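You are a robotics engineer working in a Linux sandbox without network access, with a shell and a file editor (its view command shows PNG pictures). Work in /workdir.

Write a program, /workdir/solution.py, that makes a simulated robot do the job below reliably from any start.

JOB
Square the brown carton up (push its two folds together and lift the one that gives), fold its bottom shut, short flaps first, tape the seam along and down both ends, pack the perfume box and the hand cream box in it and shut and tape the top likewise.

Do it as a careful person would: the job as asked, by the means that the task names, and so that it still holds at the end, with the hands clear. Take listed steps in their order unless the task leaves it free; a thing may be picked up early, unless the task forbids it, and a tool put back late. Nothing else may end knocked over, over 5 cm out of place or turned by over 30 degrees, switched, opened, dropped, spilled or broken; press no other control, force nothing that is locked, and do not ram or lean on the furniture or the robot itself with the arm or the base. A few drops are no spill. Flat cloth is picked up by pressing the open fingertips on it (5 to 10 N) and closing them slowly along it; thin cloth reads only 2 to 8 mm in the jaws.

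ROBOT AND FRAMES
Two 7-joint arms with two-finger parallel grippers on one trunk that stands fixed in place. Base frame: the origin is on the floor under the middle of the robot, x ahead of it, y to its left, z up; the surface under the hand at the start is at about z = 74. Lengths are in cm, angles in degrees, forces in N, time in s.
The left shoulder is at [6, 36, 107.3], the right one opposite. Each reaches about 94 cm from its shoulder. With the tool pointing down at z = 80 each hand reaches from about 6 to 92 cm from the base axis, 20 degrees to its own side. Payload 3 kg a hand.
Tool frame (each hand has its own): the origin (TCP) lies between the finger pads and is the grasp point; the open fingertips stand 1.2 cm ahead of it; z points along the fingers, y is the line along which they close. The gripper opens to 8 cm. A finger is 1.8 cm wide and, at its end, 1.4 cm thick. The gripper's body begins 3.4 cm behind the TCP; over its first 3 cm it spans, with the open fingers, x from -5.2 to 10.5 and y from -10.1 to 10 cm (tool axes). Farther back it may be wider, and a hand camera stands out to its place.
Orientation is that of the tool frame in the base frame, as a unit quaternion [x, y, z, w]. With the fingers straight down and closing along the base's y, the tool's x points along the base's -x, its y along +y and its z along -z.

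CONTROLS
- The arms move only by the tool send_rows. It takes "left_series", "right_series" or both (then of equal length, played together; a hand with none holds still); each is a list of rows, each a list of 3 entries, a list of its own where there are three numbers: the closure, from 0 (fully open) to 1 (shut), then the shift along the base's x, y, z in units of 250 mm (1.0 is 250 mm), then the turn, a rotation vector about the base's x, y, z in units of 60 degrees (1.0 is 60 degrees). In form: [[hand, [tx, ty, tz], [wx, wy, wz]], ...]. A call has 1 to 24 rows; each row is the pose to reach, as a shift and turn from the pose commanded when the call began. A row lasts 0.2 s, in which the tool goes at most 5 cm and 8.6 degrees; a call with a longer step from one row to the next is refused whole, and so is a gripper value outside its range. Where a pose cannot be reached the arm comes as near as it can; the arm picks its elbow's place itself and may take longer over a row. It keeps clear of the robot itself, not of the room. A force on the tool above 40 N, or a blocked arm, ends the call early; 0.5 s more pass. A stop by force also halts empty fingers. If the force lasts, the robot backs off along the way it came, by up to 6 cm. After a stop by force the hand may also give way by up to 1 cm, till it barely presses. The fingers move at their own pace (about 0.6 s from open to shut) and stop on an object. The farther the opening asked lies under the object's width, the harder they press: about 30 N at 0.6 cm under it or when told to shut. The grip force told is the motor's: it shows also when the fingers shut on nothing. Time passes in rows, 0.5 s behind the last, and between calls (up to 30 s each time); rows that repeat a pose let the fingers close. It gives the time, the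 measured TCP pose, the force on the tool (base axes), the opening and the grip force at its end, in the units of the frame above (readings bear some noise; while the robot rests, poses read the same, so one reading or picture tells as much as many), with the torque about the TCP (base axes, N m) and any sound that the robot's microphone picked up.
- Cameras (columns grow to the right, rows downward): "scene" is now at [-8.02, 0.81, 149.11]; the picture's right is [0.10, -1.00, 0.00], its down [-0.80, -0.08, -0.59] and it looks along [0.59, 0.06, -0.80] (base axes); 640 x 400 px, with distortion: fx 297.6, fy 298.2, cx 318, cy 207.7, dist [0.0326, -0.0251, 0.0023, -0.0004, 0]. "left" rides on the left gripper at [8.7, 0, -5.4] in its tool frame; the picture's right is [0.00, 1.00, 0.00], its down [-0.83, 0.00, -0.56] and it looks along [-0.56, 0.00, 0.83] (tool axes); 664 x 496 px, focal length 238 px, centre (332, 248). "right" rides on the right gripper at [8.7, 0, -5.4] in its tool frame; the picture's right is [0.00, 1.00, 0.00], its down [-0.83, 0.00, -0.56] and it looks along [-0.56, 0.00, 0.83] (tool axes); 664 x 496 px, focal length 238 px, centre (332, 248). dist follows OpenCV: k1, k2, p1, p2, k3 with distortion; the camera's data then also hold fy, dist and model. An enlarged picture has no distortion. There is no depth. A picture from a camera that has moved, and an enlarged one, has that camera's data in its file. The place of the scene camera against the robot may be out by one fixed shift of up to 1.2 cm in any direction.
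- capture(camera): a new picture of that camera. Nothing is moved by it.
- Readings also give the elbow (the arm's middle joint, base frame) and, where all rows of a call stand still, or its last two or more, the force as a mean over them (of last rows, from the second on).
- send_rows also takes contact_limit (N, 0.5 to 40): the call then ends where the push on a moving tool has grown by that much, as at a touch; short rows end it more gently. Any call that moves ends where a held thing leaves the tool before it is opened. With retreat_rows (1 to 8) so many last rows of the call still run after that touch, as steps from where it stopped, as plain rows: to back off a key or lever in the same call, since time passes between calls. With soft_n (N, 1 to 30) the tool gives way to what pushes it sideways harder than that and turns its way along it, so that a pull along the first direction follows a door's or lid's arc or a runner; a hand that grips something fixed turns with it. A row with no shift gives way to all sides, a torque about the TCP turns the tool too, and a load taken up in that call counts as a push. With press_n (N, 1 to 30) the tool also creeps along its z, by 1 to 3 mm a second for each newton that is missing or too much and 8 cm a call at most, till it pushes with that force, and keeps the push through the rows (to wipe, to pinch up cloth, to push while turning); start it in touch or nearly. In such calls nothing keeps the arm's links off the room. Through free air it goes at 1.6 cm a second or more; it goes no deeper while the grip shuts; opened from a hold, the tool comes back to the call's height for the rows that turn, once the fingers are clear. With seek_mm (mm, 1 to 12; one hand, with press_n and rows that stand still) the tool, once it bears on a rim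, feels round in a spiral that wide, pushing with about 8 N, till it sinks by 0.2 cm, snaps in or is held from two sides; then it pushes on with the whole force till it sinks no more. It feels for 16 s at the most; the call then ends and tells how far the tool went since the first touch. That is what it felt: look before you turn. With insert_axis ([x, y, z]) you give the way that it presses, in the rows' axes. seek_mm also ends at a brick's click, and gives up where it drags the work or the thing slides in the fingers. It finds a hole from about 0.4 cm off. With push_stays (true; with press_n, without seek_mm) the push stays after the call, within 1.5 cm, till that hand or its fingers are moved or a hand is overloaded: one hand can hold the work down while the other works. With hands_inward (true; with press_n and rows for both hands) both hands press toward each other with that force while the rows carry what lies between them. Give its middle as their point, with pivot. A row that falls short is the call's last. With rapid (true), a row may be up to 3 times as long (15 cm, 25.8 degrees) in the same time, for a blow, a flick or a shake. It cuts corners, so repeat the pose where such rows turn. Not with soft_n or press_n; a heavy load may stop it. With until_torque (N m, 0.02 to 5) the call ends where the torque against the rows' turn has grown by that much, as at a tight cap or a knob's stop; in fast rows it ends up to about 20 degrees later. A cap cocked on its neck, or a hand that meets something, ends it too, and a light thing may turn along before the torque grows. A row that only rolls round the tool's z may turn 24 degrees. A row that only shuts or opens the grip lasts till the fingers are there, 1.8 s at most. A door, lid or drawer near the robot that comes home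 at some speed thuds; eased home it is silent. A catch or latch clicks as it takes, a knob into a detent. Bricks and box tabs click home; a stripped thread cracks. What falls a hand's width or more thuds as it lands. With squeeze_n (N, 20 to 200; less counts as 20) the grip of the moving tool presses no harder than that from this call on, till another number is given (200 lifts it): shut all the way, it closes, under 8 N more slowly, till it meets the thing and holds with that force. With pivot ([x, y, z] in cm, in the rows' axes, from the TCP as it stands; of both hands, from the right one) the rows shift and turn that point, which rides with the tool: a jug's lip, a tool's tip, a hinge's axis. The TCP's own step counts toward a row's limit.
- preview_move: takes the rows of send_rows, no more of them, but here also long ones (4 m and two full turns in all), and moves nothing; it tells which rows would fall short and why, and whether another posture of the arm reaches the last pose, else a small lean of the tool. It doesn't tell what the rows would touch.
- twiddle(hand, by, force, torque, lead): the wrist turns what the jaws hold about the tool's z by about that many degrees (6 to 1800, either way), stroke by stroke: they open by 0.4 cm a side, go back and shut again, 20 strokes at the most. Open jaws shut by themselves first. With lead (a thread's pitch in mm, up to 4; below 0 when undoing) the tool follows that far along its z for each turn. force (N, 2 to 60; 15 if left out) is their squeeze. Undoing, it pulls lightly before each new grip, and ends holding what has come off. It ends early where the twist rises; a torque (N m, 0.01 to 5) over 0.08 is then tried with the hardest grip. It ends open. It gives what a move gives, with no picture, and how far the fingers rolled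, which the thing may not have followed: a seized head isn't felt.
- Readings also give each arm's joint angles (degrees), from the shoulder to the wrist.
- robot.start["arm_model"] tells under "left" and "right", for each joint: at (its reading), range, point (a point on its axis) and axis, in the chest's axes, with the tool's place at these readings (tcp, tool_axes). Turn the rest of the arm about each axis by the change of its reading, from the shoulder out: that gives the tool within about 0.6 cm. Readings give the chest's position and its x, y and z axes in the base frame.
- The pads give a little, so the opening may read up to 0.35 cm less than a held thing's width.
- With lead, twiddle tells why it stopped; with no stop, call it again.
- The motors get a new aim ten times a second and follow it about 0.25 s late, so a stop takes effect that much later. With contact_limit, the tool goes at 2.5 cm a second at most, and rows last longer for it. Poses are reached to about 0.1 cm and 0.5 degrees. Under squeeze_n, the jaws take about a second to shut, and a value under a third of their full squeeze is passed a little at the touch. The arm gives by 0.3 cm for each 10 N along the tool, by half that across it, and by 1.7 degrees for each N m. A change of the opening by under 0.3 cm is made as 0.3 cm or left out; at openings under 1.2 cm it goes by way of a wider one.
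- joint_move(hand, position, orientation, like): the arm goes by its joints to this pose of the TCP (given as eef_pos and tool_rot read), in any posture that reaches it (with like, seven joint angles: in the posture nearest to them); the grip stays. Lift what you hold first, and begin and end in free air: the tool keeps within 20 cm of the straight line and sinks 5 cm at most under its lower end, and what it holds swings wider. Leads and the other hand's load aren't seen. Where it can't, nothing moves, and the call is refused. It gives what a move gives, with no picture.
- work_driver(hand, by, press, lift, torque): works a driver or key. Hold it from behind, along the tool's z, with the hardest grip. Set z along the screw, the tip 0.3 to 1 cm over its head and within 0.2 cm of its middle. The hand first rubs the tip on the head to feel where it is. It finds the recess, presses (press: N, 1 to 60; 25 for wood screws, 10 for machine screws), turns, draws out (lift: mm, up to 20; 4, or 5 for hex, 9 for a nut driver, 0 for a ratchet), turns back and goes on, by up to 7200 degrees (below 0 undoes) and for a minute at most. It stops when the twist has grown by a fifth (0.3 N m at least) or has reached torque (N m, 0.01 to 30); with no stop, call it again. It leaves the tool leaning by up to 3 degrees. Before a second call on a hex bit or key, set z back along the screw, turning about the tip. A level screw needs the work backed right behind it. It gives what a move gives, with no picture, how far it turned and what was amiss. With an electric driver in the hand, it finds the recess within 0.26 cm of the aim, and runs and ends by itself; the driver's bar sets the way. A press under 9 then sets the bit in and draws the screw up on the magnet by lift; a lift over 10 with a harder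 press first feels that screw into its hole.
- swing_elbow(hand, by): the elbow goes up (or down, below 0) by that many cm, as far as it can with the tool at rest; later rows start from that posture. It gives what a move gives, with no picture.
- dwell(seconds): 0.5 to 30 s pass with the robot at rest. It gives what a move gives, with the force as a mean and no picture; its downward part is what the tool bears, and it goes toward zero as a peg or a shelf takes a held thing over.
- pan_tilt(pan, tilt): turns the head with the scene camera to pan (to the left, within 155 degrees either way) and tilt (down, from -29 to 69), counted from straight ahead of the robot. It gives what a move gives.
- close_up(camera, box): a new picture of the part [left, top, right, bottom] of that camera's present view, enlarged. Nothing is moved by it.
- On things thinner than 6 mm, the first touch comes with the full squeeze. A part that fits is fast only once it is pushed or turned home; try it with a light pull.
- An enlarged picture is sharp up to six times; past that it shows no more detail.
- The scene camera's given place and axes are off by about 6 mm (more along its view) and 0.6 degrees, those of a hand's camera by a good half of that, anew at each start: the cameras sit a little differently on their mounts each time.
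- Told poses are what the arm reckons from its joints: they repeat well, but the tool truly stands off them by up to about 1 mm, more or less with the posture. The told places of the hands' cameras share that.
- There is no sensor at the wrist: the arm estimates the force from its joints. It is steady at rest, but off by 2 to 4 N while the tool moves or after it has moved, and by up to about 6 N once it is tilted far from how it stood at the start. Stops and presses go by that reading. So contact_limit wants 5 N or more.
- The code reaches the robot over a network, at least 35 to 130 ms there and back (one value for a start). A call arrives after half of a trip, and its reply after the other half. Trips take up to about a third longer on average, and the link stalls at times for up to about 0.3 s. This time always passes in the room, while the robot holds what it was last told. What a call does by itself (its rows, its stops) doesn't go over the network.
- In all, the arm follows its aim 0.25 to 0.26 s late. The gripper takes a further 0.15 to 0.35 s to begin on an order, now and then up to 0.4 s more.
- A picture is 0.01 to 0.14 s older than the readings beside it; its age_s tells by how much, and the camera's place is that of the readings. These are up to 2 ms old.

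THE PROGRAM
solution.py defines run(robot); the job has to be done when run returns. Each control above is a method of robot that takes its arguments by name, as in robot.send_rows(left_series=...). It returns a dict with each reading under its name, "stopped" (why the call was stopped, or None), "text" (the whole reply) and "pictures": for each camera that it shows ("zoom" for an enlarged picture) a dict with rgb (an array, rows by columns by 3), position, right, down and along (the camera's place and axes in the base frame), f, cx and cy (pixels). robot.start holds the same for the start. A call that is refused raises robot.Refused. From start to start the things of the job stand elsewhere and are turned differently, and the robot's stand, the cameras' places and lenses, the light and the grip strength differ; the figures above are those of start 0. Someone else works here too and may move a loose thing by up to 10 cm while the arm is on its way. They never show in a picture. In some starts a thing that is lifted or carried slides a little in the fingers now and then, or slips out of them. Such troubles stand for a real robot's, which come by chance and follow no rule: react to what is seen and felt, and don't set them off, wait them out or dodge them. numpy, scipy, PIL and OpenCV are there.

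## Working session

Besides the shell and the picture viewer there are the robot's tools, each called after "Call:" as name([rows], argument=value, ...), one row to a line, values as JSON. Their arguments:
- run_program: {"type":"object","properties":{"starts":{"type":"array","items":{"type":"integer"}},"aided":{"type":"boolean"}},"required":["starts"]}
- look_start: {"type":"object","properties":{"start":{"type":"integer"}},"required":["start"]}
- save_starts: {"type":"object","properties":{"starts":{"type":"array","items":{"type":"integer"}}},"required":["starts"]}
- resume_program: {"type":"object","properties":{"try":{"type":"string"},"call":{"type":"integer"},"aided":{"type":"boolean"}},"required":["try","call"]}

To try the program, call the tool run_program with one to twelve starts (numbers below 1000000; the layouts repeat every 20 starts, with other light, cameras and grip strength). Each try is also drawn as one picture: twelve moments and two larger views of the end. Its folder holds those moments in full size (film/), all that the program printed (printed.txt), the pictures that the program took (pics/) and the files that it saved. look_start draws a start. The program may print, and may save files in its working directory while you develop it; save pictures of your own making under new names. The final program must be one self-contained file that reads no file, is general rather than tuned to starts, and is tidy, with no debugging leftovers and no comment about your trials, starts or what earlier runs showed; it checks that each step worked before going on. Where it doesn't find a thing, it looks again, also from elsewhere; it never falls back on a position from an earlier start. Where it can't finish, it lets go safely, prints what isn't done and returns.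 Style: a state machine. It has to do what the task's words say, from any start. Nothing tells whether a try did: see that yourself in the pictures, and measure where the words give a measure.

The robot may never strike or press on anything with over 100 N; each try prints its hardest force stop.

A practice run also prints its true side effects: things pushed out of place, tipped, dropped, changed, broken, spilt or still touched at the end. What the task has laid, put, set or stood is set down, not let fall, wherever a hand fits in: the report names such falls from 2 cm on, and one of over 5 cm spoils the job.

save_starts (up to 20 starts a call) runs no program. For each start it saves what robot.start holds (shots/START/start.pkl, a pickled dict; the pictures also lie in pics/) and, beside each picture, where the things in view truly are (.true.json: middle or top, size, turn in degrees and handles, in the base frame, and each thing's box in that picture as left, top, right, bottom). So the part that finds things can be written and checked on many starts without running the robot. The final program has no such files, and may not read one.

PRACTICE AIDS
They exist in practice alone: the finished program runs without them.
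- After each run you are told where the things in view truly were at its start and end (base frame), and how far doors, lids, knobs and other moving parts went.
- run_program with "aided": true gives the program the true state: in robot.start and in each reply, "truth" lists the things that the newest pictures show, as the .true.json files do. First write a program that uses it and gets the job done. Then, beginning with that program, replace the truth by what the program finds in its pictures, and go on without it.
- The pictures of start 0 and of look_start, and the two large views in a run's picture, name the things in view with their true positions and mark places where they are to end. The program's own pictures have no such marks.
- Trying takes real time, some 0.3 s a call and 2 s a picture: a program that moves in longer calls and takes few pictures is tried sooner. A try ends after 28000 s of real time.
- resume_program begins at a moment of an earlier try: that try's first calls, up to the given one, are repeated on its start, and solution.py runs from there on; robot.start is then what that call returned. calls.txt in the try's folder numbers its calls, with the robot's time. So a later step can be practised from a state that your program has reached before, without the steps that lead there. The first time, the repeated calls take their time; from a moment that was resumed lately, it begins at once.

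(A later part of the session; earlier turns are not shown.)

View /workdir/dev/m0.png

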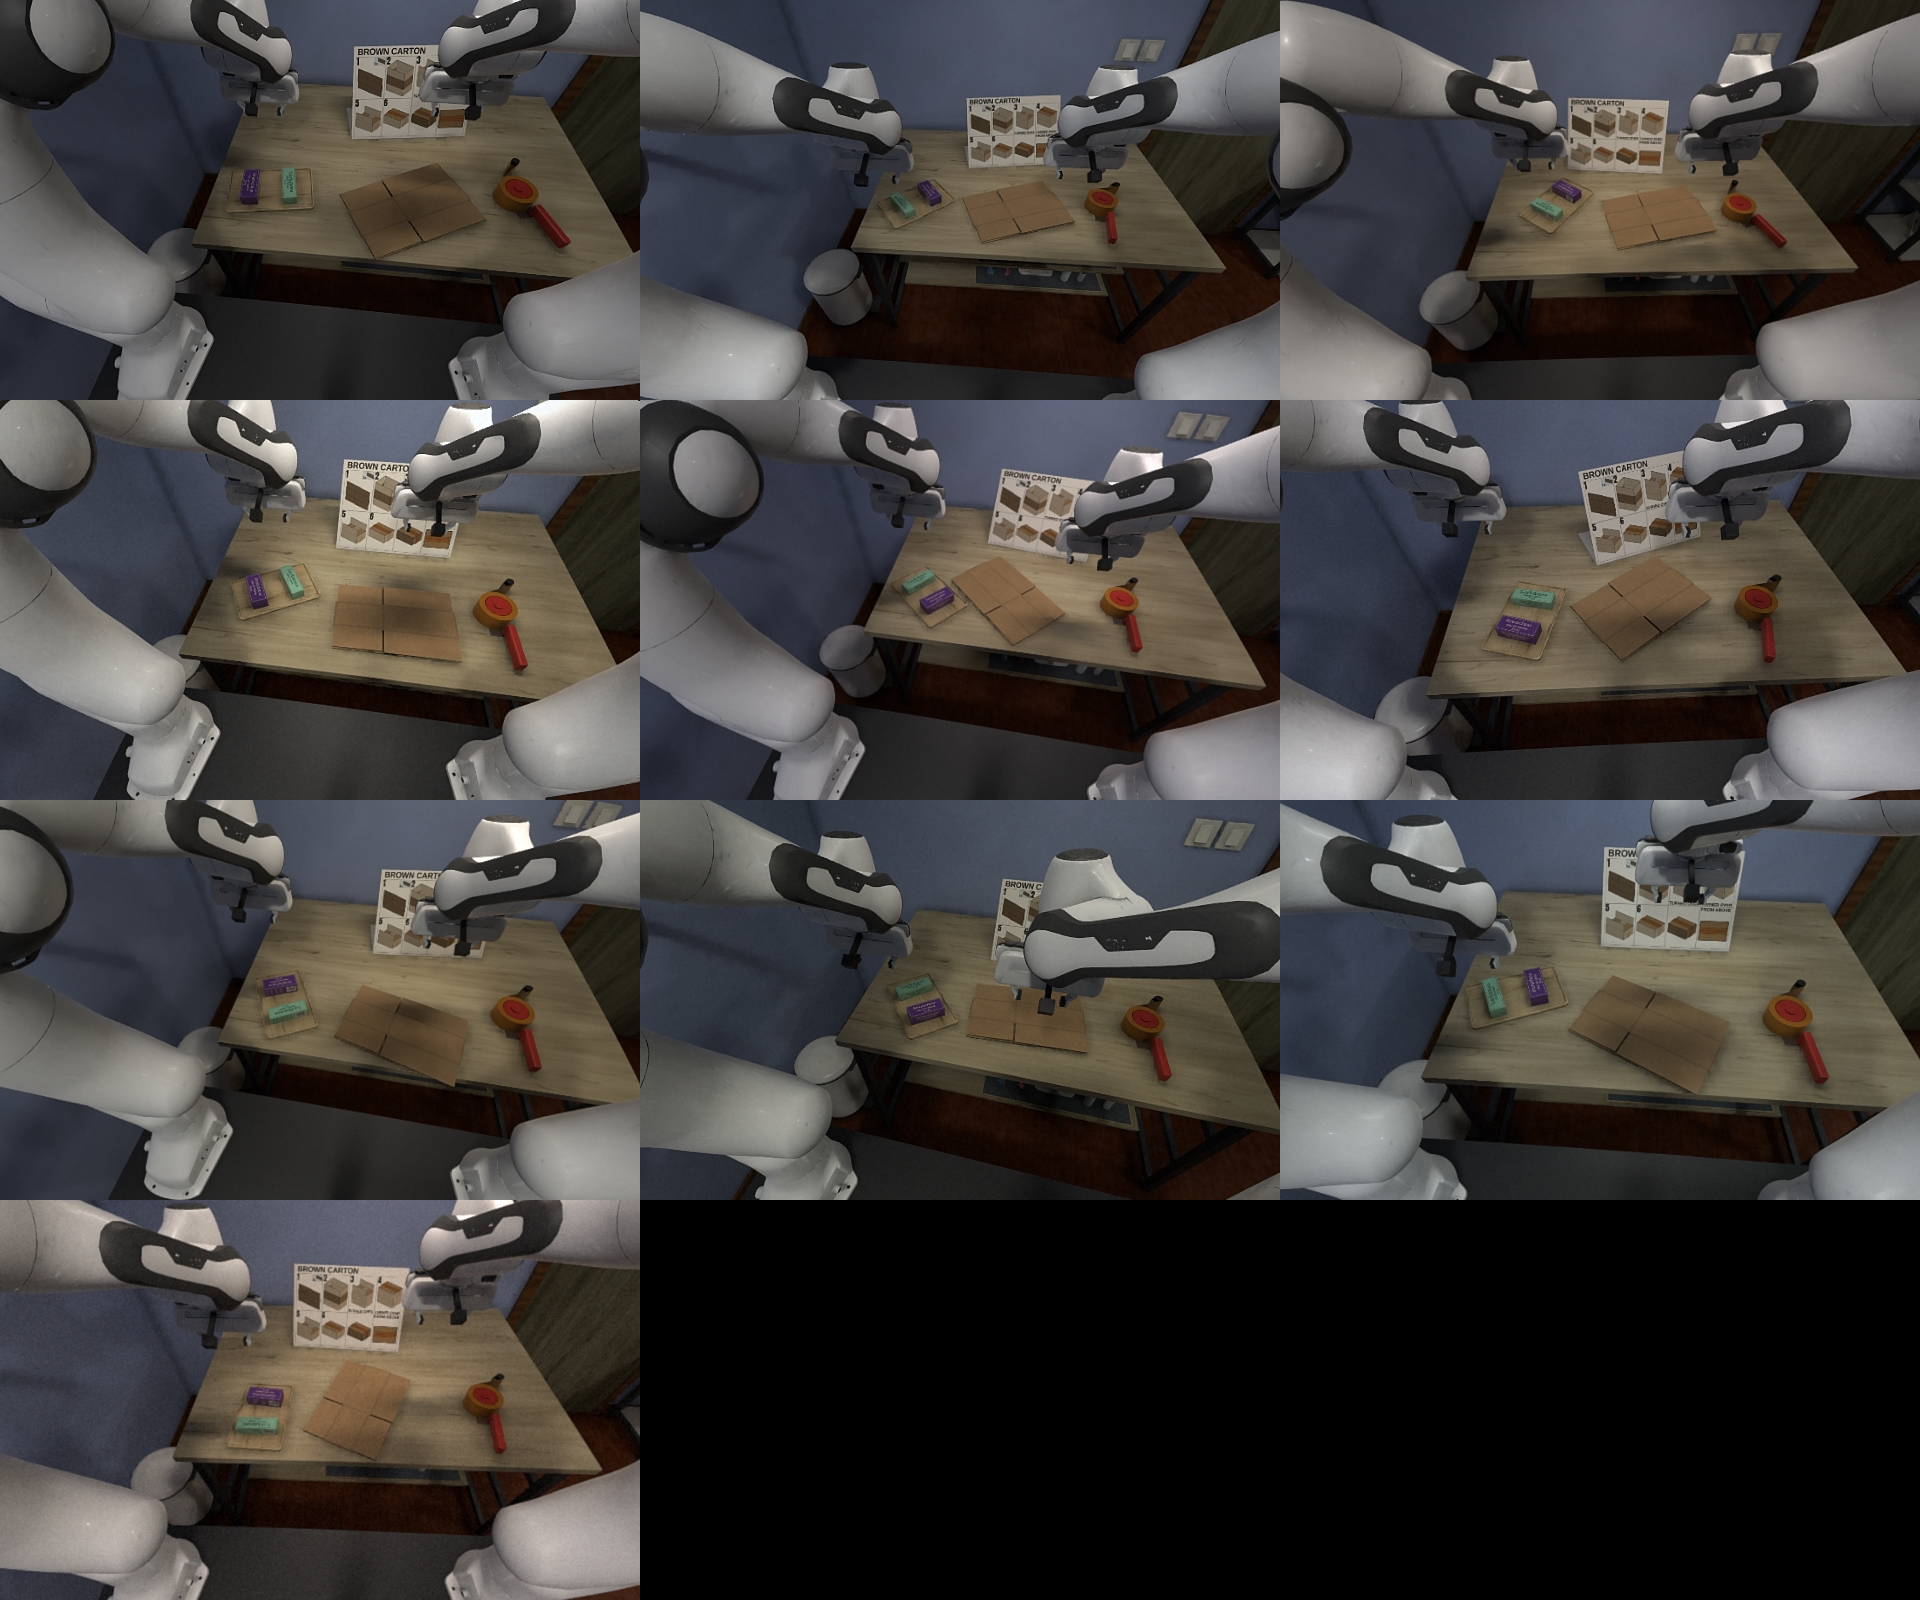

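View /workdir/dev/m1.png

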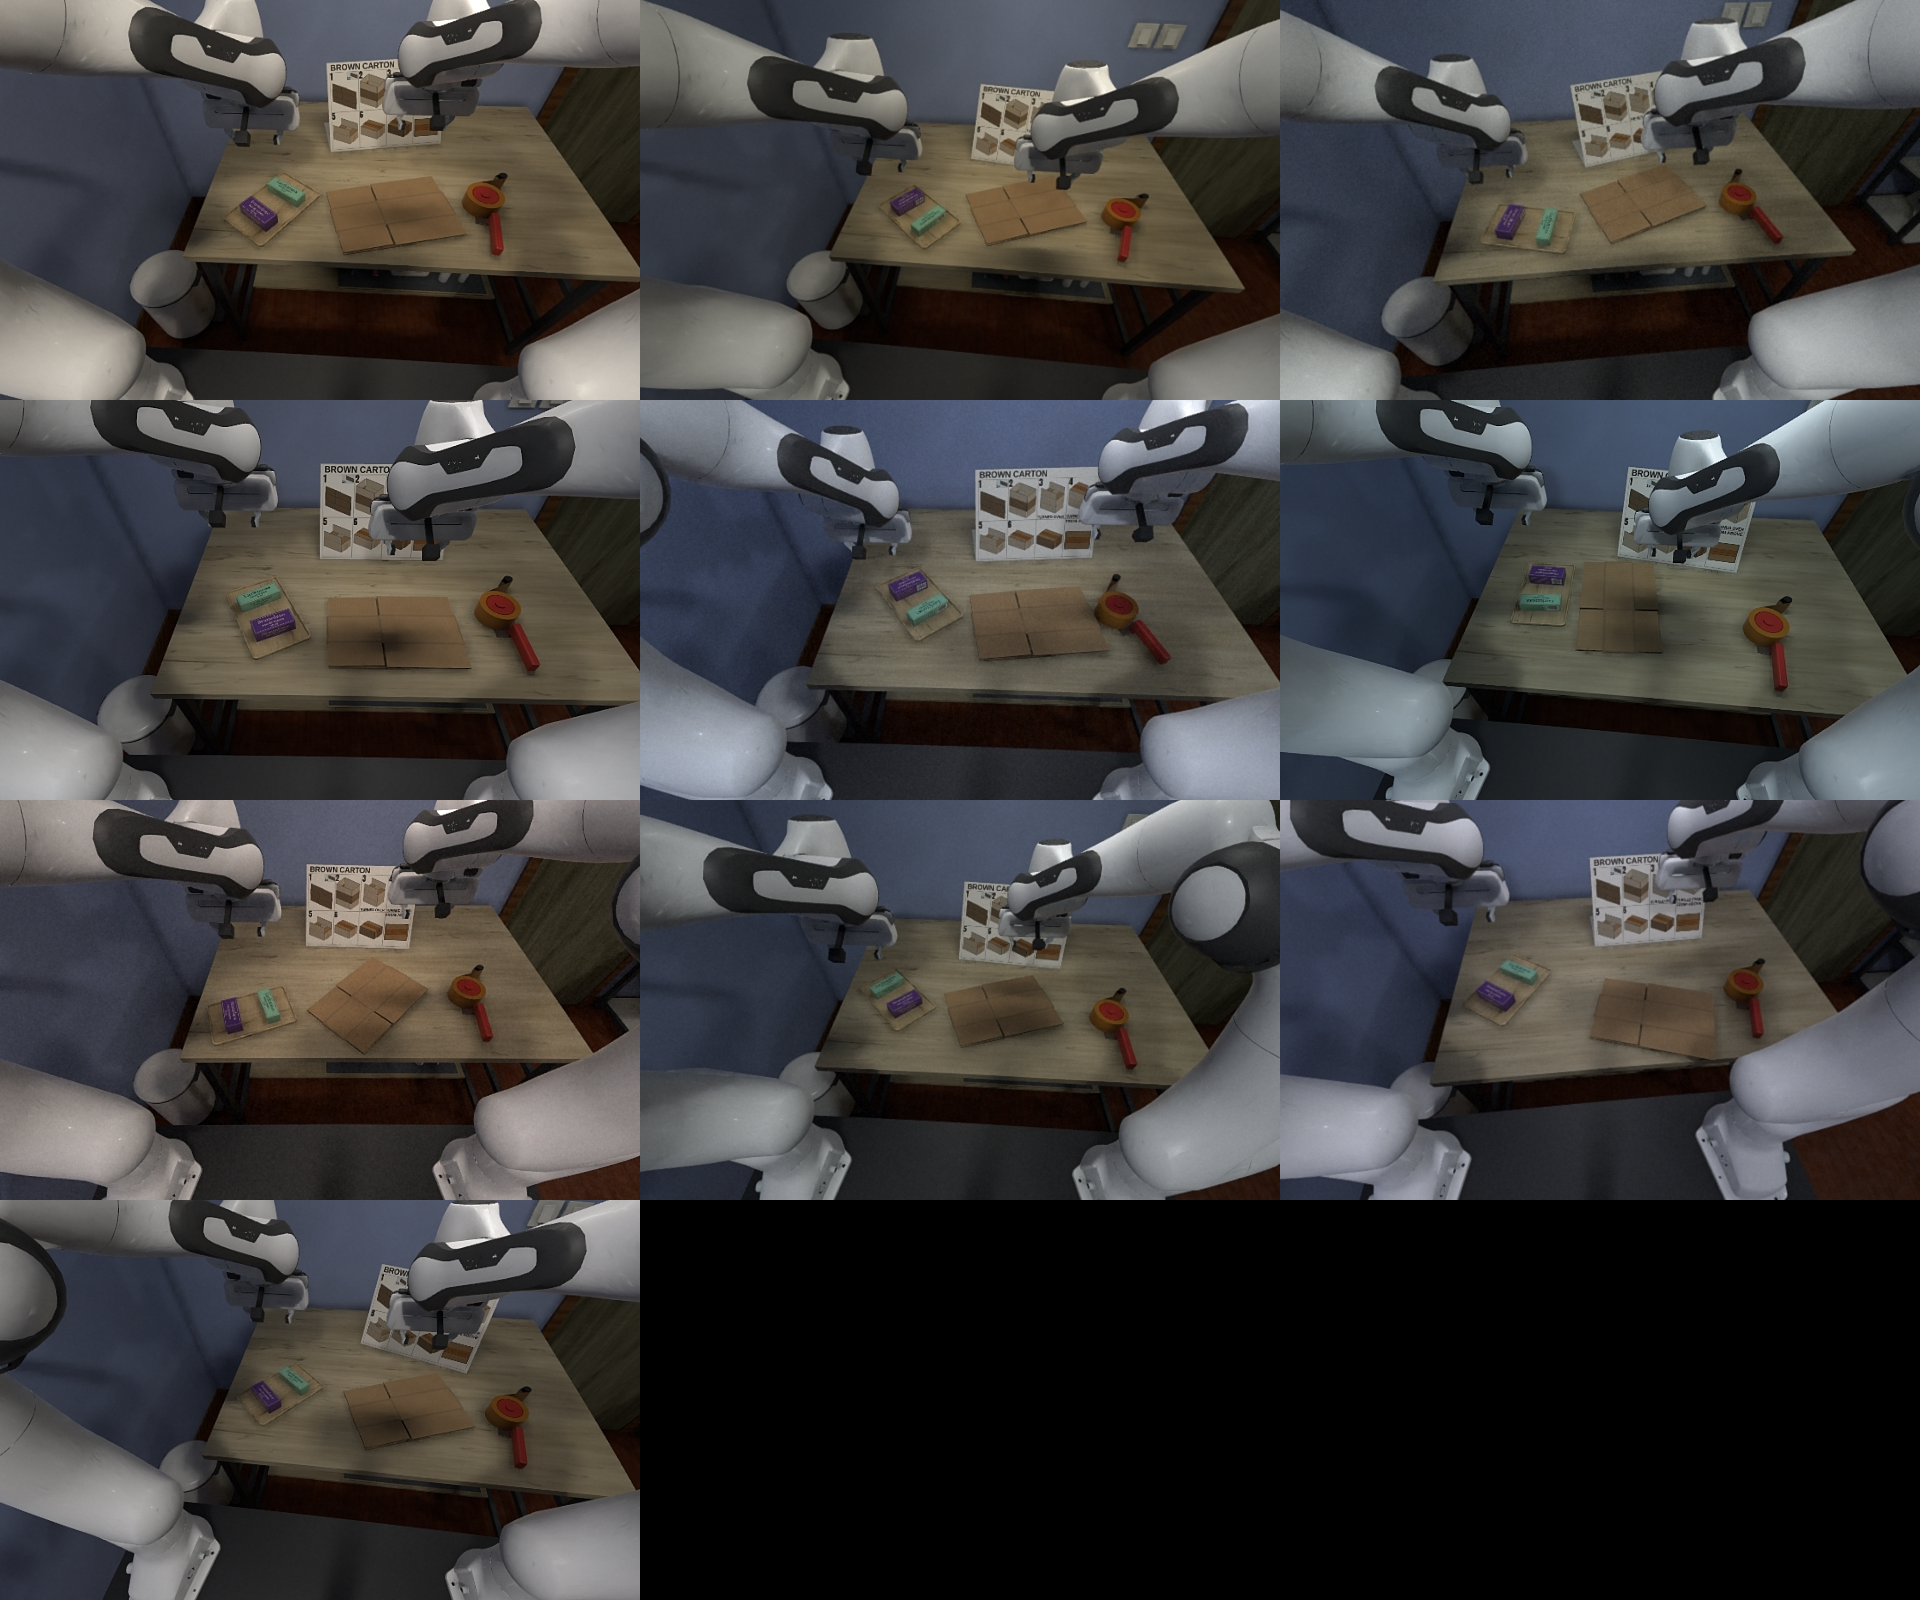

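```bash
cd /workdir; cat > dev/lib0.py <<'E'
import math, json
import numpy as np
import cv2
from PIL import Image
from scipy.spatial.transform import Rotation as Rot, Slerp

def unit(v):
    v=np.asarray(v,float); return v/np.linalg.norm(v)
def frame(z,y):
    z=unit(z); y=np.asarray(y,float); y=unit(y-z*(y@z)); return np.column_stack([np.cross(y,z),y,z])
def rot(axis,deg): return Rot.from_rotvec(unit(axis)*math.radians(deg)).as_matrix()
DOWN=frame([0,0,-1],[0,1,0])
class Bot:
    def __init__(s,robot):
        s.r=robot; s.last=robot.start; s.cmd={}; s.grip={}
        for h in('left','right'):
            s.sync(h); s.grip[h]=max(0,1-s.last[h+'_grip_width']/8)
    def pose(s,h): return np.array(s.last[h+'_eef_pos'],float), Rot.from_quat(s.last[h+'_tool_rot']).as_matrix()
    def sync(s,h): s.cmd[h]=s.pose(h)
    def go(s,h,p=None,R=None,g=None,step=4.5,ang=8.0,hold=0,**kw):
        p0,R0=s.cmd[h]
        p=p0 if p is None else np.array(p,float); R=R0 if R is None else R
        if g is not None: s.grip[h]=g
        w=Rot.from_matrix(R@R0.T).as_rotvec()
        n=max(1,math.ceil(np.linalg.norm(p-p0)/step),math.ceil(np.degrees(np.linalg.norm(w))/ang))
        P=[(p0+(p-p0)*i/n,Rot.from_rotvec(w*i/n).as_matrix()@R0) for i in range(1,n+1)]
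        P+=[P[-1]]*hold
        for k in range(0,len(P),24):
            a,A=s.cmd[h]
            rows=[[s.grip[h],list((q-a)/25),list(np.degrees(Rot.from_matrix(Q@A.T).as_rotvec())/60)] for q,Q in P[k:k+24]]
            s.last=s.r.send_rows(**{h+'_series':rows},**kw)
            s.cmd[h]=P[k:k+24][-1]
            if s.last['stopped']:
                print('STOP',s.last['stopped']); s.sync(h); break
        return s.last
E
cat dev/lib0.py > solution.py; cat >> solution.py <<'E'
def run(robot):
    b=Bot(robot)
    r=b.go('right',[45,-45,105],DOWN); print(r['text']); print(list(r['pictures'].keys()), [k for k in r])
    r=robot.close_up(camera='scene',box=[330,35,490,150]); print(r['text'])
    r=robot.close_up(camera='scene',box=[480,150,600,260])
    r=robot.close_up(camera='scene',box=[330,150,500,270])
    b.go('right',[56,-55,95],DOWN); r=robot.capture(camera='right'); print(r['text'])
    b.go('right',[65,-52,88],DOWN); r=robot.capture(camera='right')
    r=robot.close_up(camera='right',box=[220,100,440,320])
    b.go('right',[55,-22,95],DOWN); r=robot.capture(camera='right')
    r=robot.close_up(camera='right',box=[220,60,500,300])
    b.go('right',[70,-22,100],rot([0,1,0],-20)@DOWN); r=robot.capture(camera='right')
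    print(r['text'])
E
```

```text
(no output)
```

Call:
run_program(starts=[0], aided=true)

```text
start 0: the program ran to its end; ended at 11 s after 14 calls; force stops 0; side effects: none; picture: runs/003_start0/film.png
truly, at the start (base frame, cm): perfume box middle [50.8, 27.9, 76.4], turned -174.0 degrees; brown carton inside top [42.2, -17.1, 81.8], turned -63.0 degrees; hand cream box middle [52.7, 16.1, 76.2], turned -169.0 degrees; wooden tray middle [51.7, 22.0, 74.6], turned -81.0 degrees; brown carton back top flap middle [60.4, -24.7, 75.1], turned to 0.0 degrees (shut 90.0, open 0.0); brown carton back wall middle [52.7, -28.6, 75.1], turned to 178.0 degrees (shut 90.0, open 0.0); brown carton back bottom flap middle [45.0, -32.5, 75.1], turned to 0.0 degrees (shut 90.0, open 0.0); brown carton front top flap middle [53.7, -11.3, 74.2], turned to 0.0 degrees (shut 90.0, open 0.0); brown carton left top flap middle [51.8, -8.4, 74.8], turned to 0.0 degrees (shut 90.0, open 0.0); brown carton left wall middle [44.4, -12.1, 74.8], turned to 2.0 degrees (shut 90.0, open 0.0); carton leaflet middle [90.8, -22.5, 87.3], turned -82.0 degrees; brown carton front bottom flap middle [38.2, -19.1, 74.2], turned to 0.0 degrees (shut 90.0, open 0.0); red tape gun middle [52.4, -55.4, 76.9], turned 18.0 degrees; brown carton left bottom flap middle [37.0, -15.8, 74.8], turned to 0.0 degrees (shut 90.0, open 0.0)
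truly, at the end (base frame, cm): perfume box middle [50.8, 27.9, 76.4], turned -174.0 degrees; brown carton inside top [42.2, -17.1, 81.8], turned -63.0 degrees; hand cream box middle [52.7, 16.1, 76.2], turned -169.0 degrees; wooden tray middle [51.7, 22.0, 74.6], turned -81.0 degrees; carton leaflet middle [90.8, -22.5, 87.3], turned -82.0 degrees; brown carton back top flap middle [60.4, -24.7, 75.1], turned to 0.0 degrees (shut 90.0, open 0.0); brown carton back wall middle [52.7, -28.6, 75.1], turned to 178.0 degrees (shut 90.0, open 0.0); brown carton front top flap middle [53.7, -11.3, 74.2], turned to 0.0 degrees (shut 90.0, open 0.0); brown carton left top flap middle [51.8, -8.4, 74.8], turned to 0.0 degrees (shut 90.0, open 0.0); brown carton back bottom flap middle [45.0, -32.5, 75.1], turned to 0.0 degrees (shut 90.0, open 0.0); brown carton left wall middle [44.4, -12.1, 74.8], turned to 2.0 degrees (shut 90.0, open 0.0); brown carton front bottom flap middle [38.2, -19.1, 74.2], turned to 0.0 degrees (shut 90.0, open 0.0); brown carton left bottom flap middle [37.0, -15.8, 74.8], turned to 0.0 degrees (shut 90.0, open 0.0); red tape gun middle [52.4, -55.4, 76.9], turned 18.0 degrees
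truly, parts that move: brown carton back top flap turns from 90 (shut) to 0 (open) degrees: 0 at the start, 0 to 0 on the way, 0 at the end; brown carton back wall turns from 90 (shut) to 0 (open) degrees: 178 at the start, 178 to 178 on the way, 178 at the end; brown carton back bottom flap turns from 90 (shut) to 0 (open) degrees: 0 at the start, 0 to 0 on the way, 0 at the end; brown carton front top flap turns from 90 (shut) to 0 (open) degrees: 0 at the start, 0 to 0 on the way, 0 at the end; brown carton left top flap turns from 90 (shut) to 0 (open) degrees: 0 at the start, 0 to 0 on the way, 0 at the end; brown carton left wall turns from 90 (shut) to 0 (open) degrees: 2 at the start, 2 to 2 on the way, 2 at the end; brown carton front bottom flap turns from 90 (shut) to 0 (open) degrees: 0 at the start, 0 to 0 on the way, 0 at the end; brown carton left bottom flap turns from 90 (shut) to 0 (open) degrees: 0 at the start, 0 to 0 on the way, 0 at the end
time: 1.8
left_eef_pos: [60.92, 22.93, 97.77]
left_tool_rot: [0.001, 1.0, 0.0, -0.001]
left_wrist_force: [1.2, -0.2, 0.4]
left_ft_torque: [0.0, 0.2, 0.02]
left_grip_width: 8.0
left_gripper_force: 0.0
left_joint angles: [8.6, 9.1, 4.9, 121.5, -1.1, 49.5, 14.1]
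left_elbow: [18.91, 33.29, 137.19]
right_eef_pos: [44.93, -45.05, 104.94]
right_tool_rot: [-0.001, 1.0, 0.001, 0.002]
right_wrist_force: [-0.9, -1.3, 0.6]
right_ft_torque: [0.07, -0.02, -0.21]
right_grip_width: 8.0
right_gripper_force: 0.1
right_joint angles: [-5.5, -24.8, -7.3, 147.4, -3.5, 57.1, -10.3]
right_elbow: [0.11, -36.5, 139.4]
right joints allow a turn about the tool's z of: [180.0, -240.0]
chest position: [0.01, 0.01, 107.31]
chest axes: [[1.0, -0.0001, -0.0001], [0.0001, 1.0, -0.0001], [0.0001, 0.0001, 1.0]]
head pan, tilt: [5.5, 53.6]
[] ['stopped', 'text', 'time', 'left_eef_pos', 'left_tool_rot', 'left_wrist_force', 'left_ft_torque', 'left_grip_width', 'left_gripper_force', 'left_joint angles', 'left_elbow', 'right_eef_pos', 'right_tool_rot', 'right_wrist_force', 'right_ft_torque', 'right_grip_width', 'right_gripper_force', 'right_joint angles', 'right_elbow', "right joints allow a turn about the tool's z of", 'chest position', 'chest axes', 'head pan, tilt', 'truth', 'pictures']
3.48 times; it has an f, cx and cy of its own
taken
taken
```

```bash
cd /workdir; ls -R runs/003_start0; cat runs/003_start0/calls.txt | cut -c1-200; cat runs/003_start0/pics/*zoom*.json
```

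```text
runs/003_start0:
calls.txt
film
film.png
pics
printed.txt
solution.py

runs/003_start0/film:
00_0s.png
01_0s.png
02_6s.png
03_6s.png
04_6s.png
05_6s.png
06_11s.png
07_11s.png
08_11s.png
09_11s.png
10_11s.png
11_11s.png

runs/003_start0/pics:
000_left.json
000_left.png
000_right.json
000_right.png
000_scene.json
000_scene.png
002_zoom.json
002_zoom.png
003_zoom.json
003_zoom.png
004_zoom.json
004_zoom.png
006_right.json
006_right.png
009_right.json
009_right.png
010_zoom.json
010_zoom.png
012_right.json
012_right.png
013_zoom.json
013_zoom.png
016_right.json
016_right.png
1 1.8 s send_rows
2 2.0 s close_up
3 2.1 s close_up
4 2.2 s close_up
5 3.7 s send_rows
6 3.8 s capture
7 5.8 s send_rows
8 6.0 s capture
9 6.1 s close_up
10 9.2 s send_rows
11 9.3 s capture
12 9.4 s close_up
13 11.0 s send_rows
14 11.2 s capture
{"position": [-8.04, 0.81, 149.1], "right": [0.0961, -0.9954, 0.0], "down": [-0.8009, -0.0773, -0.5938], "along": [0.591, 0.0571, -0.8046], "f": 1034.2, "cx": 2.2, "cy": 596.3, "age_s": 0.02}{"position": [-8.02, 0.81, 149.11], "right": [0.0962, -0.9954, 0.0], "down": [-0.801, -0.0774, -0.5937], "along": [0.5909, 0.0571, -0.8047], "f": 1080.2, "cx": -480.2, "cy": 209.7, "age_s": 0.036}{"position": [-8.03, 0.81, 149.11], "right": [0.0962, -0.9954, 0.0], "down": [-0.8009, -0.0774, -0.5937], "along": [0.591, 0.0571, -0.8047], "f": 987.0, "cx": 0.5, "cy": 190.9, "age_s": 0.042}{"position": [56.25, -52.16, 93.39], "right": [0.0002, 1.0, -0.0004], "down": [0.8265, 0.0, 0.5629], "along": [0.5629, -0.0005, -0.8265], "f": 537.6, "cx": 336.5, "cy": 333.7, "age_s": 0.013}{"position": [46.36, -22.15, 100.35], "right": [-0.0001, 1.0, -0.0004], "down": [0.8262, 0.0004, 0.5633], "along": [0.5633, -0.0002, -0.8262], "f": 492.8, "cx": 274.1, "cy": 388.5, "age_s": 0.026}
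```

View /workdir/runs/003_start0/film.png

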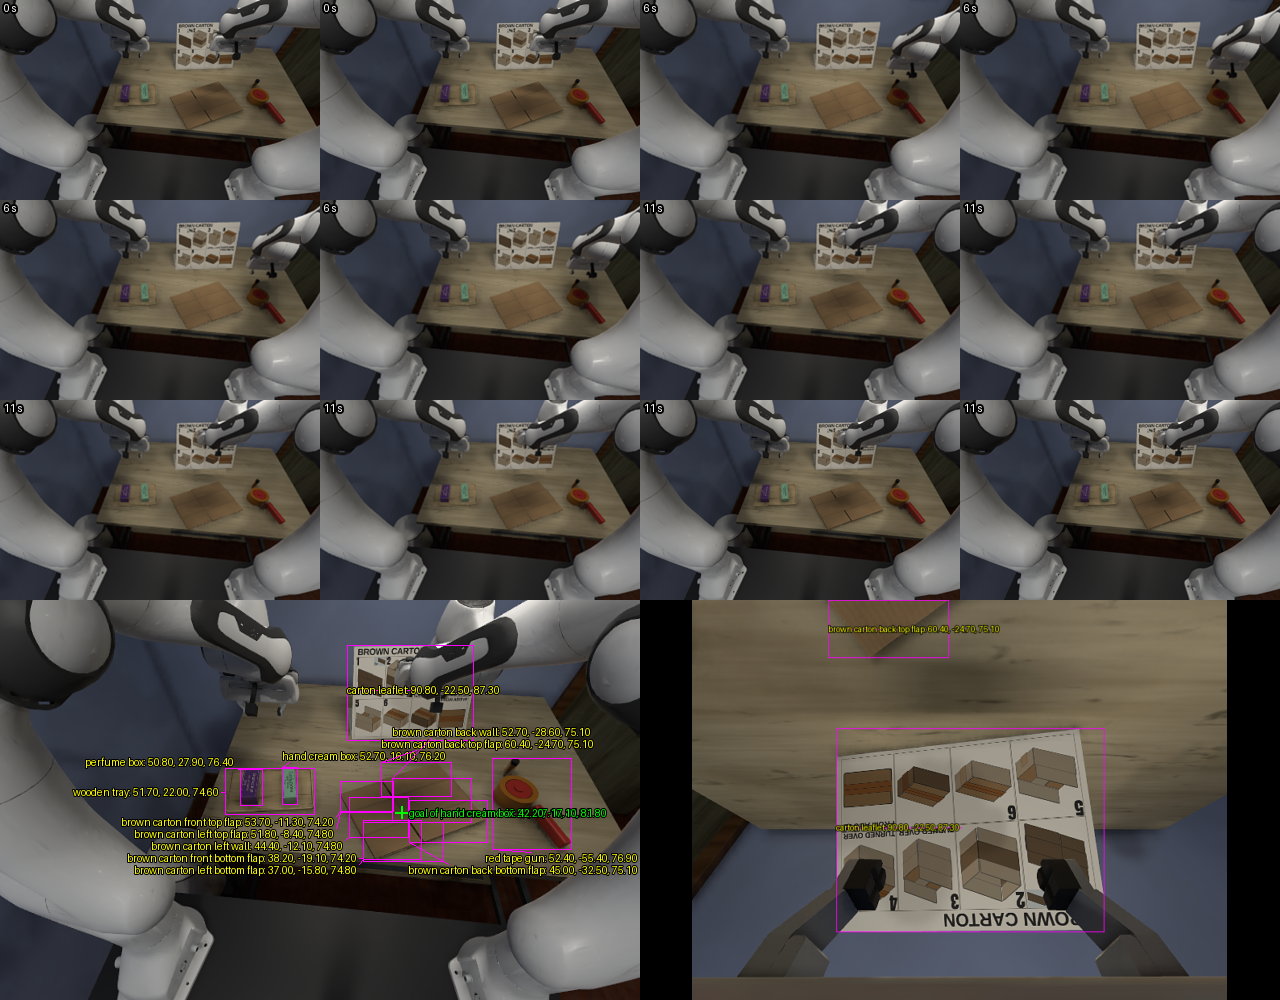

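```bash
cd /workdir; cat > dev/mont.py <<'E'
import sys,glob,os
from PIL import Image,ImageDraw
# usage: mont.py out cols width files...
out=sys.argv[1]; cols=int(sys.argv[2]); W=int(sys.argv[3]); fs=sys.argv[4:]
ims=[]
for f in fs:
    im=Image.open(f).convert('RGB'); im=im.resize((W,int(im.height*W/im.width)),Image.LANCZOS)
    import numpy as np
    a=np.asarray(im).astype(float)/255; im=Image.fromarray((a**0.7*255).astype('uint8'))
    ImageDraw.Draw(im).text((3,3),os.path.basename(f),fill=(255,255,0)); ims.append(im)
rows=[ims[i:i+cols] for i in range(0,len(ims),cols)]
H=sum(max(i.height for i in r) for r in rows)
M=Image.new('RGB',(W*cols,H)); y=0
for r in rows:
    for k,i in enumerate(r): M.paste(i,(k*W,y))
    y+=max(i.height for i in r)
M.save(out)
E
cd runs/003_start0/pics; python3 ../../../dev/mont.py /workdir/dev/a.png 2 900 002_zoom.png 003_zoom.png 004_zoom.png 006_right.png;  python3 ../../../dev/mont.py /workdir/dev/b.png 2 900 009_right.png 010_zoom.png 012_right.png 013_zoom.png
```

```text
(no output)
```

View /workdir/dev/a.png

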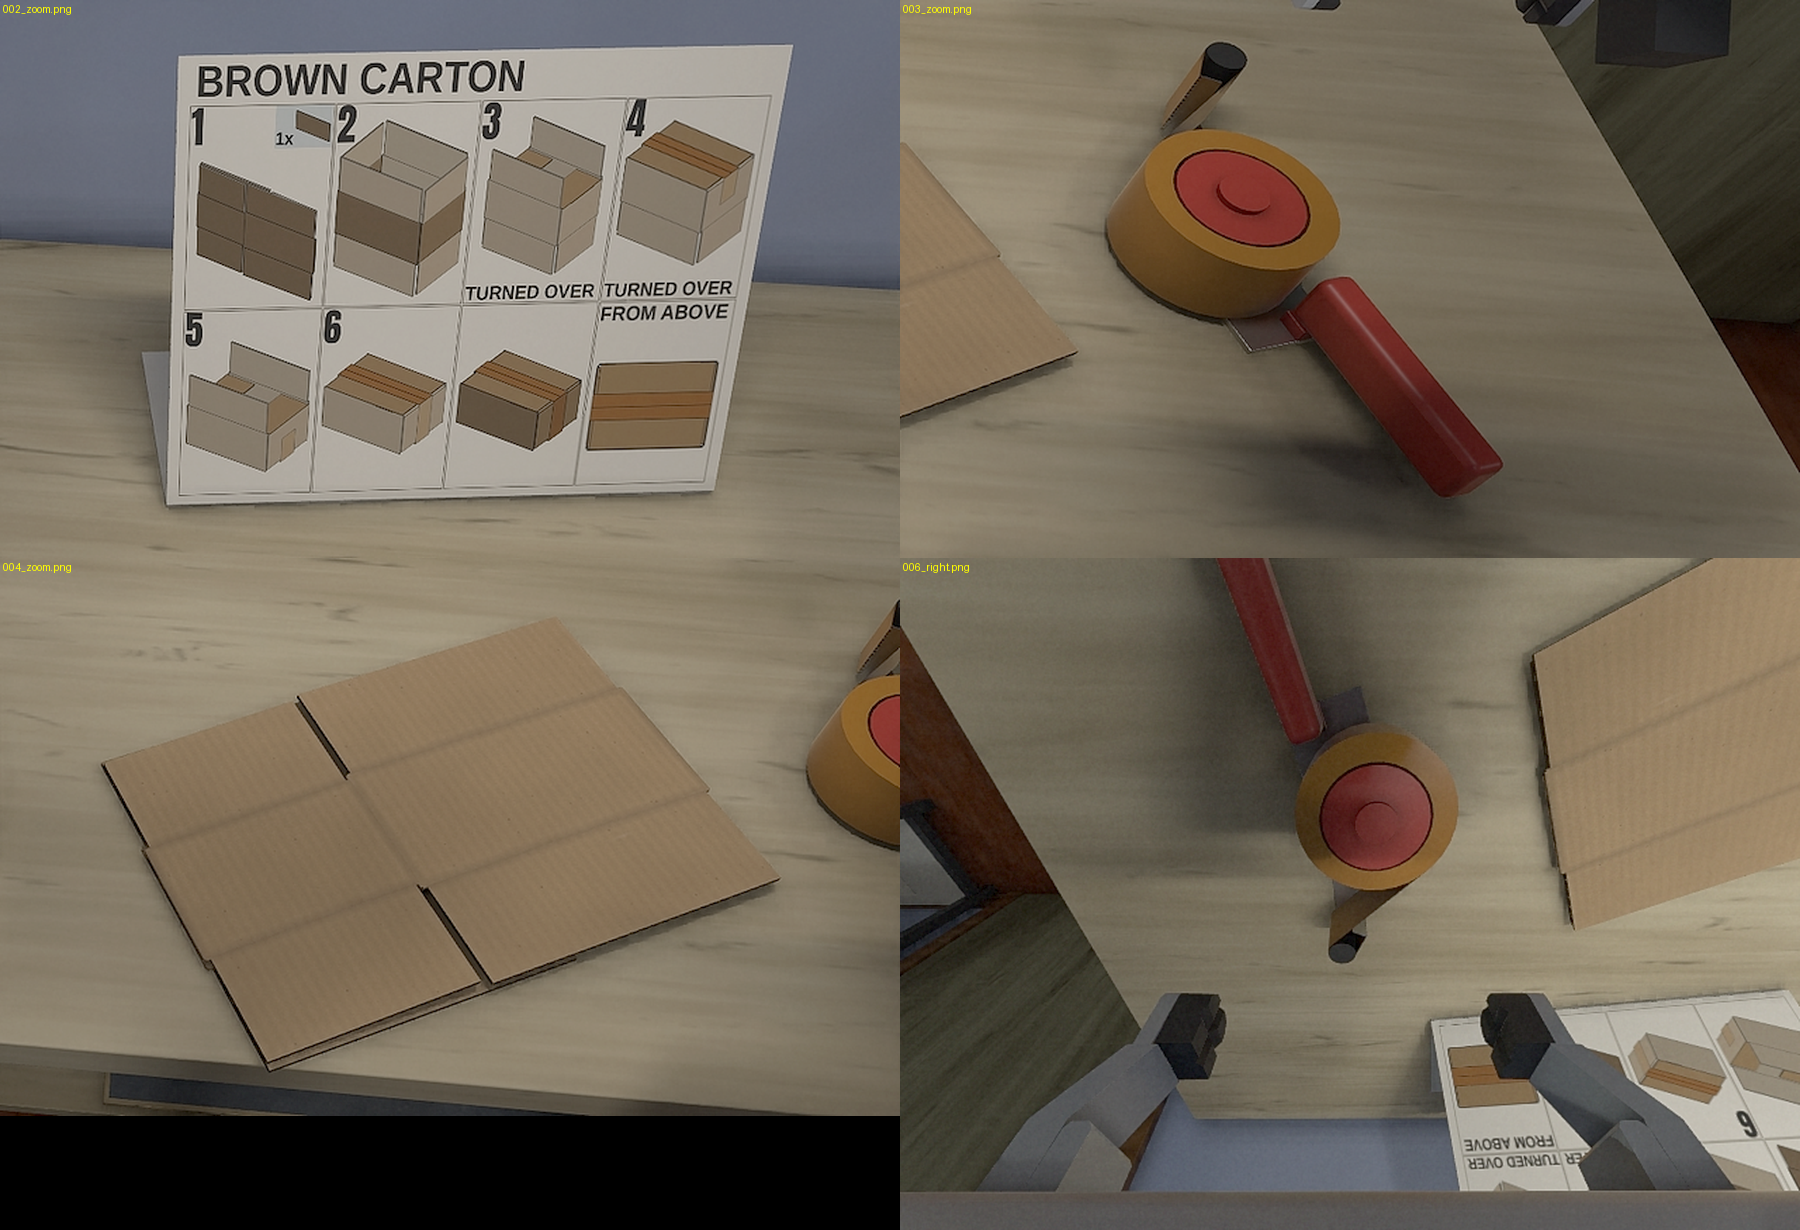

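View /workdir/dev/b.png

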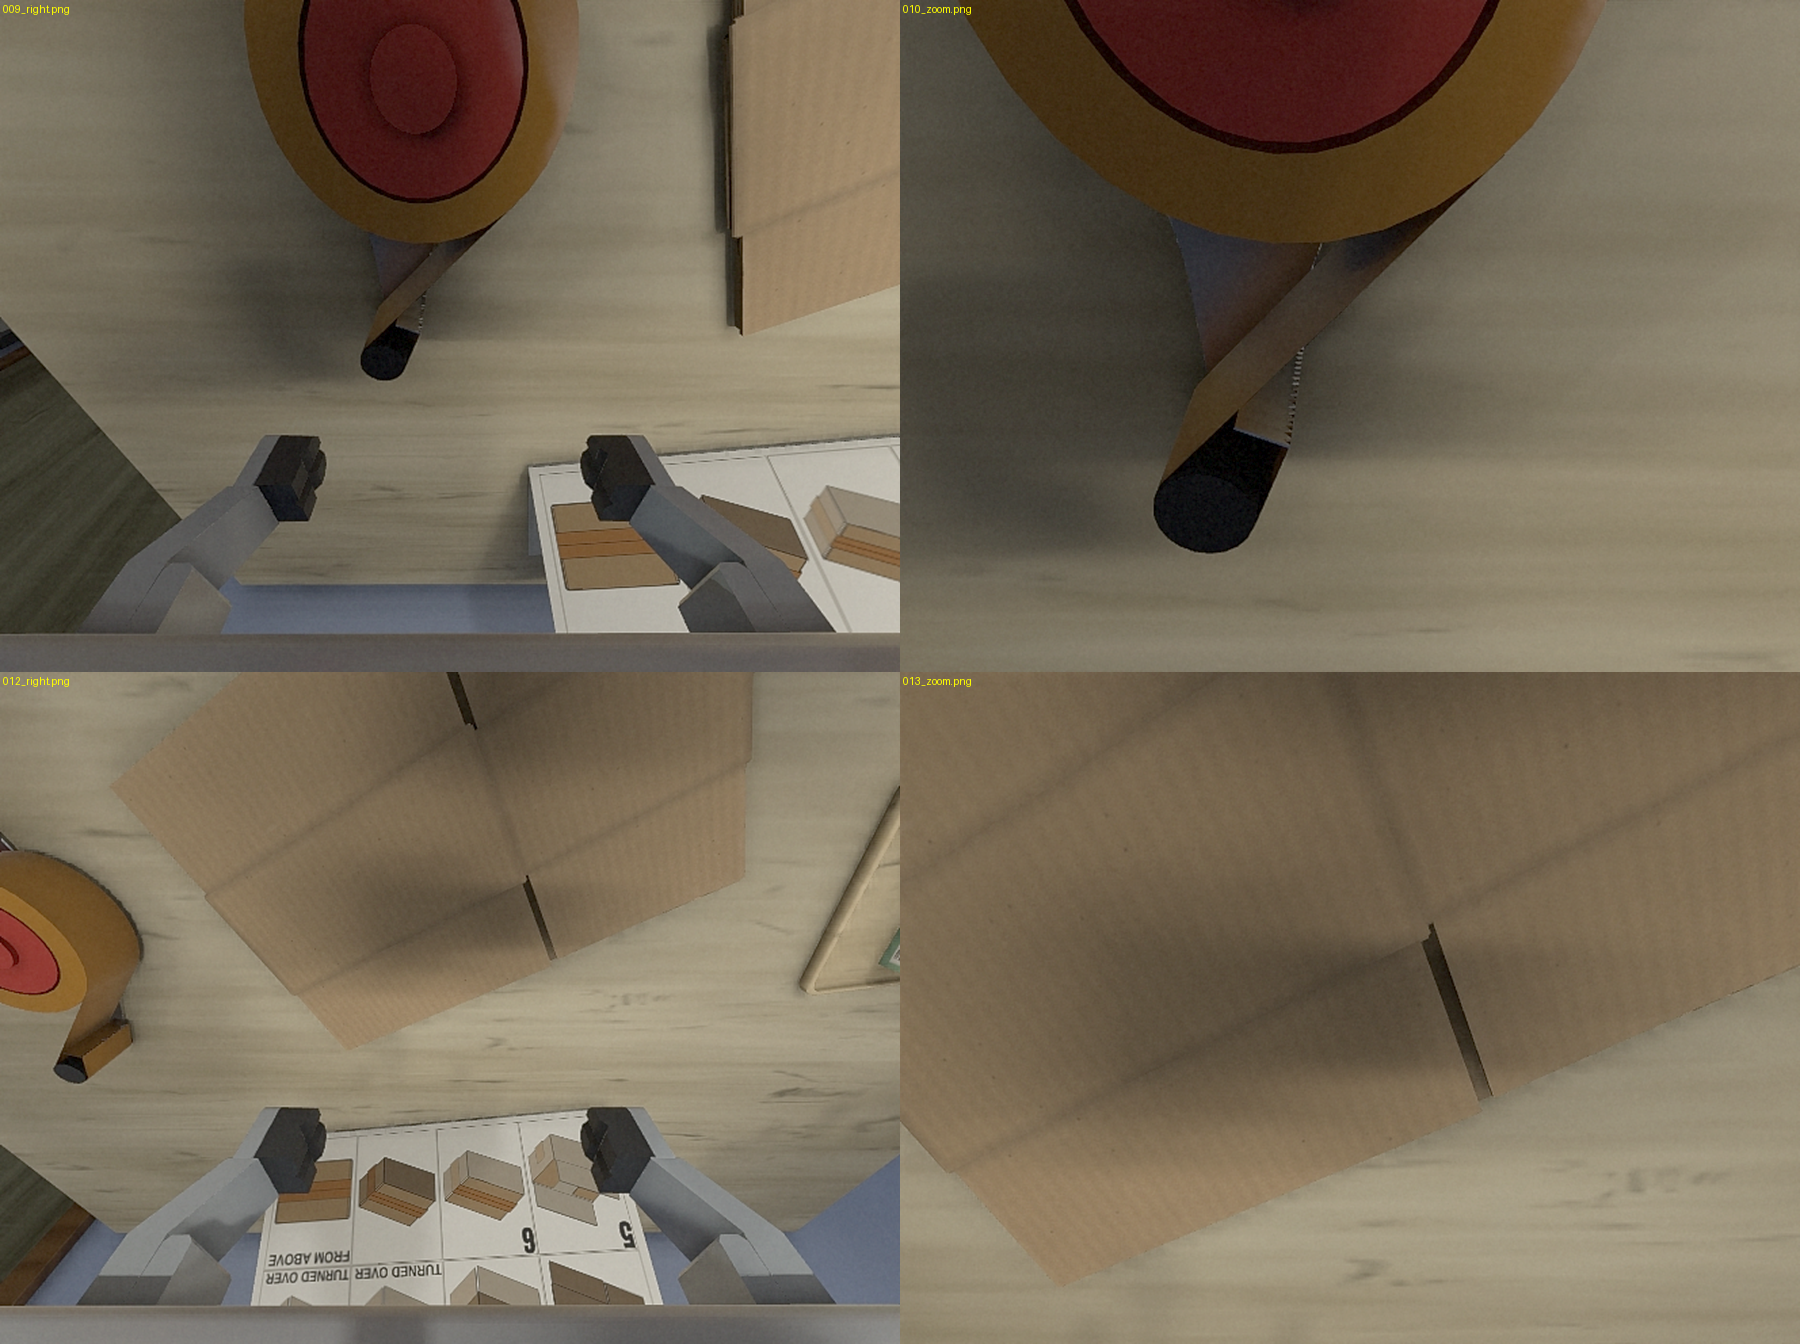

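```bash
cd /workdir; cat > dev/rect.py <<'E'
import sys,json,numpy as np,cv2
from PIL import Image
def load(f):
    c=json.load(open(f[:-4]+'.json')); c={k:(np.array(v) if isinstance(v,list) else v) for k,v in c.items()}
    c['rgb']=np.asarray(Image.open(f).convert('RGB')); return c
def proj(c,P):
    d=np.asarray(P,float)-c['position']; z=d@c['along']; x=d@c['right']/z; y=d@c['down']/z
    if 'dist' in c:
        k1,k2,p1,p2,k3=c['dist']; r=x*x+y*y; k=1+k1*r+k2*r*r+k3*r**3
        x,y=x*k+2*p1*x*y+p2*(r+2*x*x),y*k+p1*(r+2*y*y)+2*p2*x*y
    return np.stack([c['cx']+c['f']*x,c['cy']+c.get('fy',c['f'])*y],-1)
def rect(c,o,u,v,ur,vr,s=30,grid=1):
    # image right=u, image up=v
    a=np.arange(ur[0],ur[1],1/s); b=np.arange(vr[1],vr[0],-1/s)
    P=np.array(o)+a[None,:,None]*np.array(u)+b[:,None,None]*np.array(v)
    q=proj(c,P).astype('float32')-0.5
    im=cv2.remap(c['rgb'],q[...,0],q[...,1],cv2.INTER_CUBIC)
    im=((im/255)**0.65*255).astype('uint8')
    if grid:
        for i in range(int(np.ceil(ur[0])),int(ur[1])+1):
            for j in range(int(np.ceil(vr[0])),int(vr[1])+1):
                if i%grid==0 and j%grid==0:
                    cv2.circle(im,(int((i-ur[0])*s),int((vr[1]-j)*s)),2 if i%5==0 and j%5==0 else 1,(0,255,255) if i%5==0 and j%5==0 else (0,0,255),-1)
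            if i%5==0: cv2.putText(im,str(i),(int((i-ur[0])*s),12),0,0.4,(255,255,0))
        for j in range(int(np.ceil(vr[0])),int(vr[1])+1):
            if j%5==0: cv2.putText(im,str(j),(0,int((vr[1]-j)*s)),0,0.4,(255,255,0))
    return im
E
cd dev; python3 -c "
from rect import *
c=load('../runs/003_start0/pics/004_zoom.png')
a=np.radians(-63);u=[np.cos(a),np.sin(a),0];v=[-np.sin(a),np.cos(a),0]
A=rect(c,[47.8,-18.8,75.2],u,v,(-18,25),(-15,15),30)
c=load('../runs/003_start0/pics/006_right.png')
a=np.radians(18);u=[np.cos(a),np.sin(a),0];v=[-np.sin(a),np.cos(a),0]
B=rect(c,[52.4,-55.4,79.4],u,v,(-18,25),(-8,8),30)
Image.fromarray(np.vstack([A,B])).save('a.png')
"
```

```text
(no output)
```

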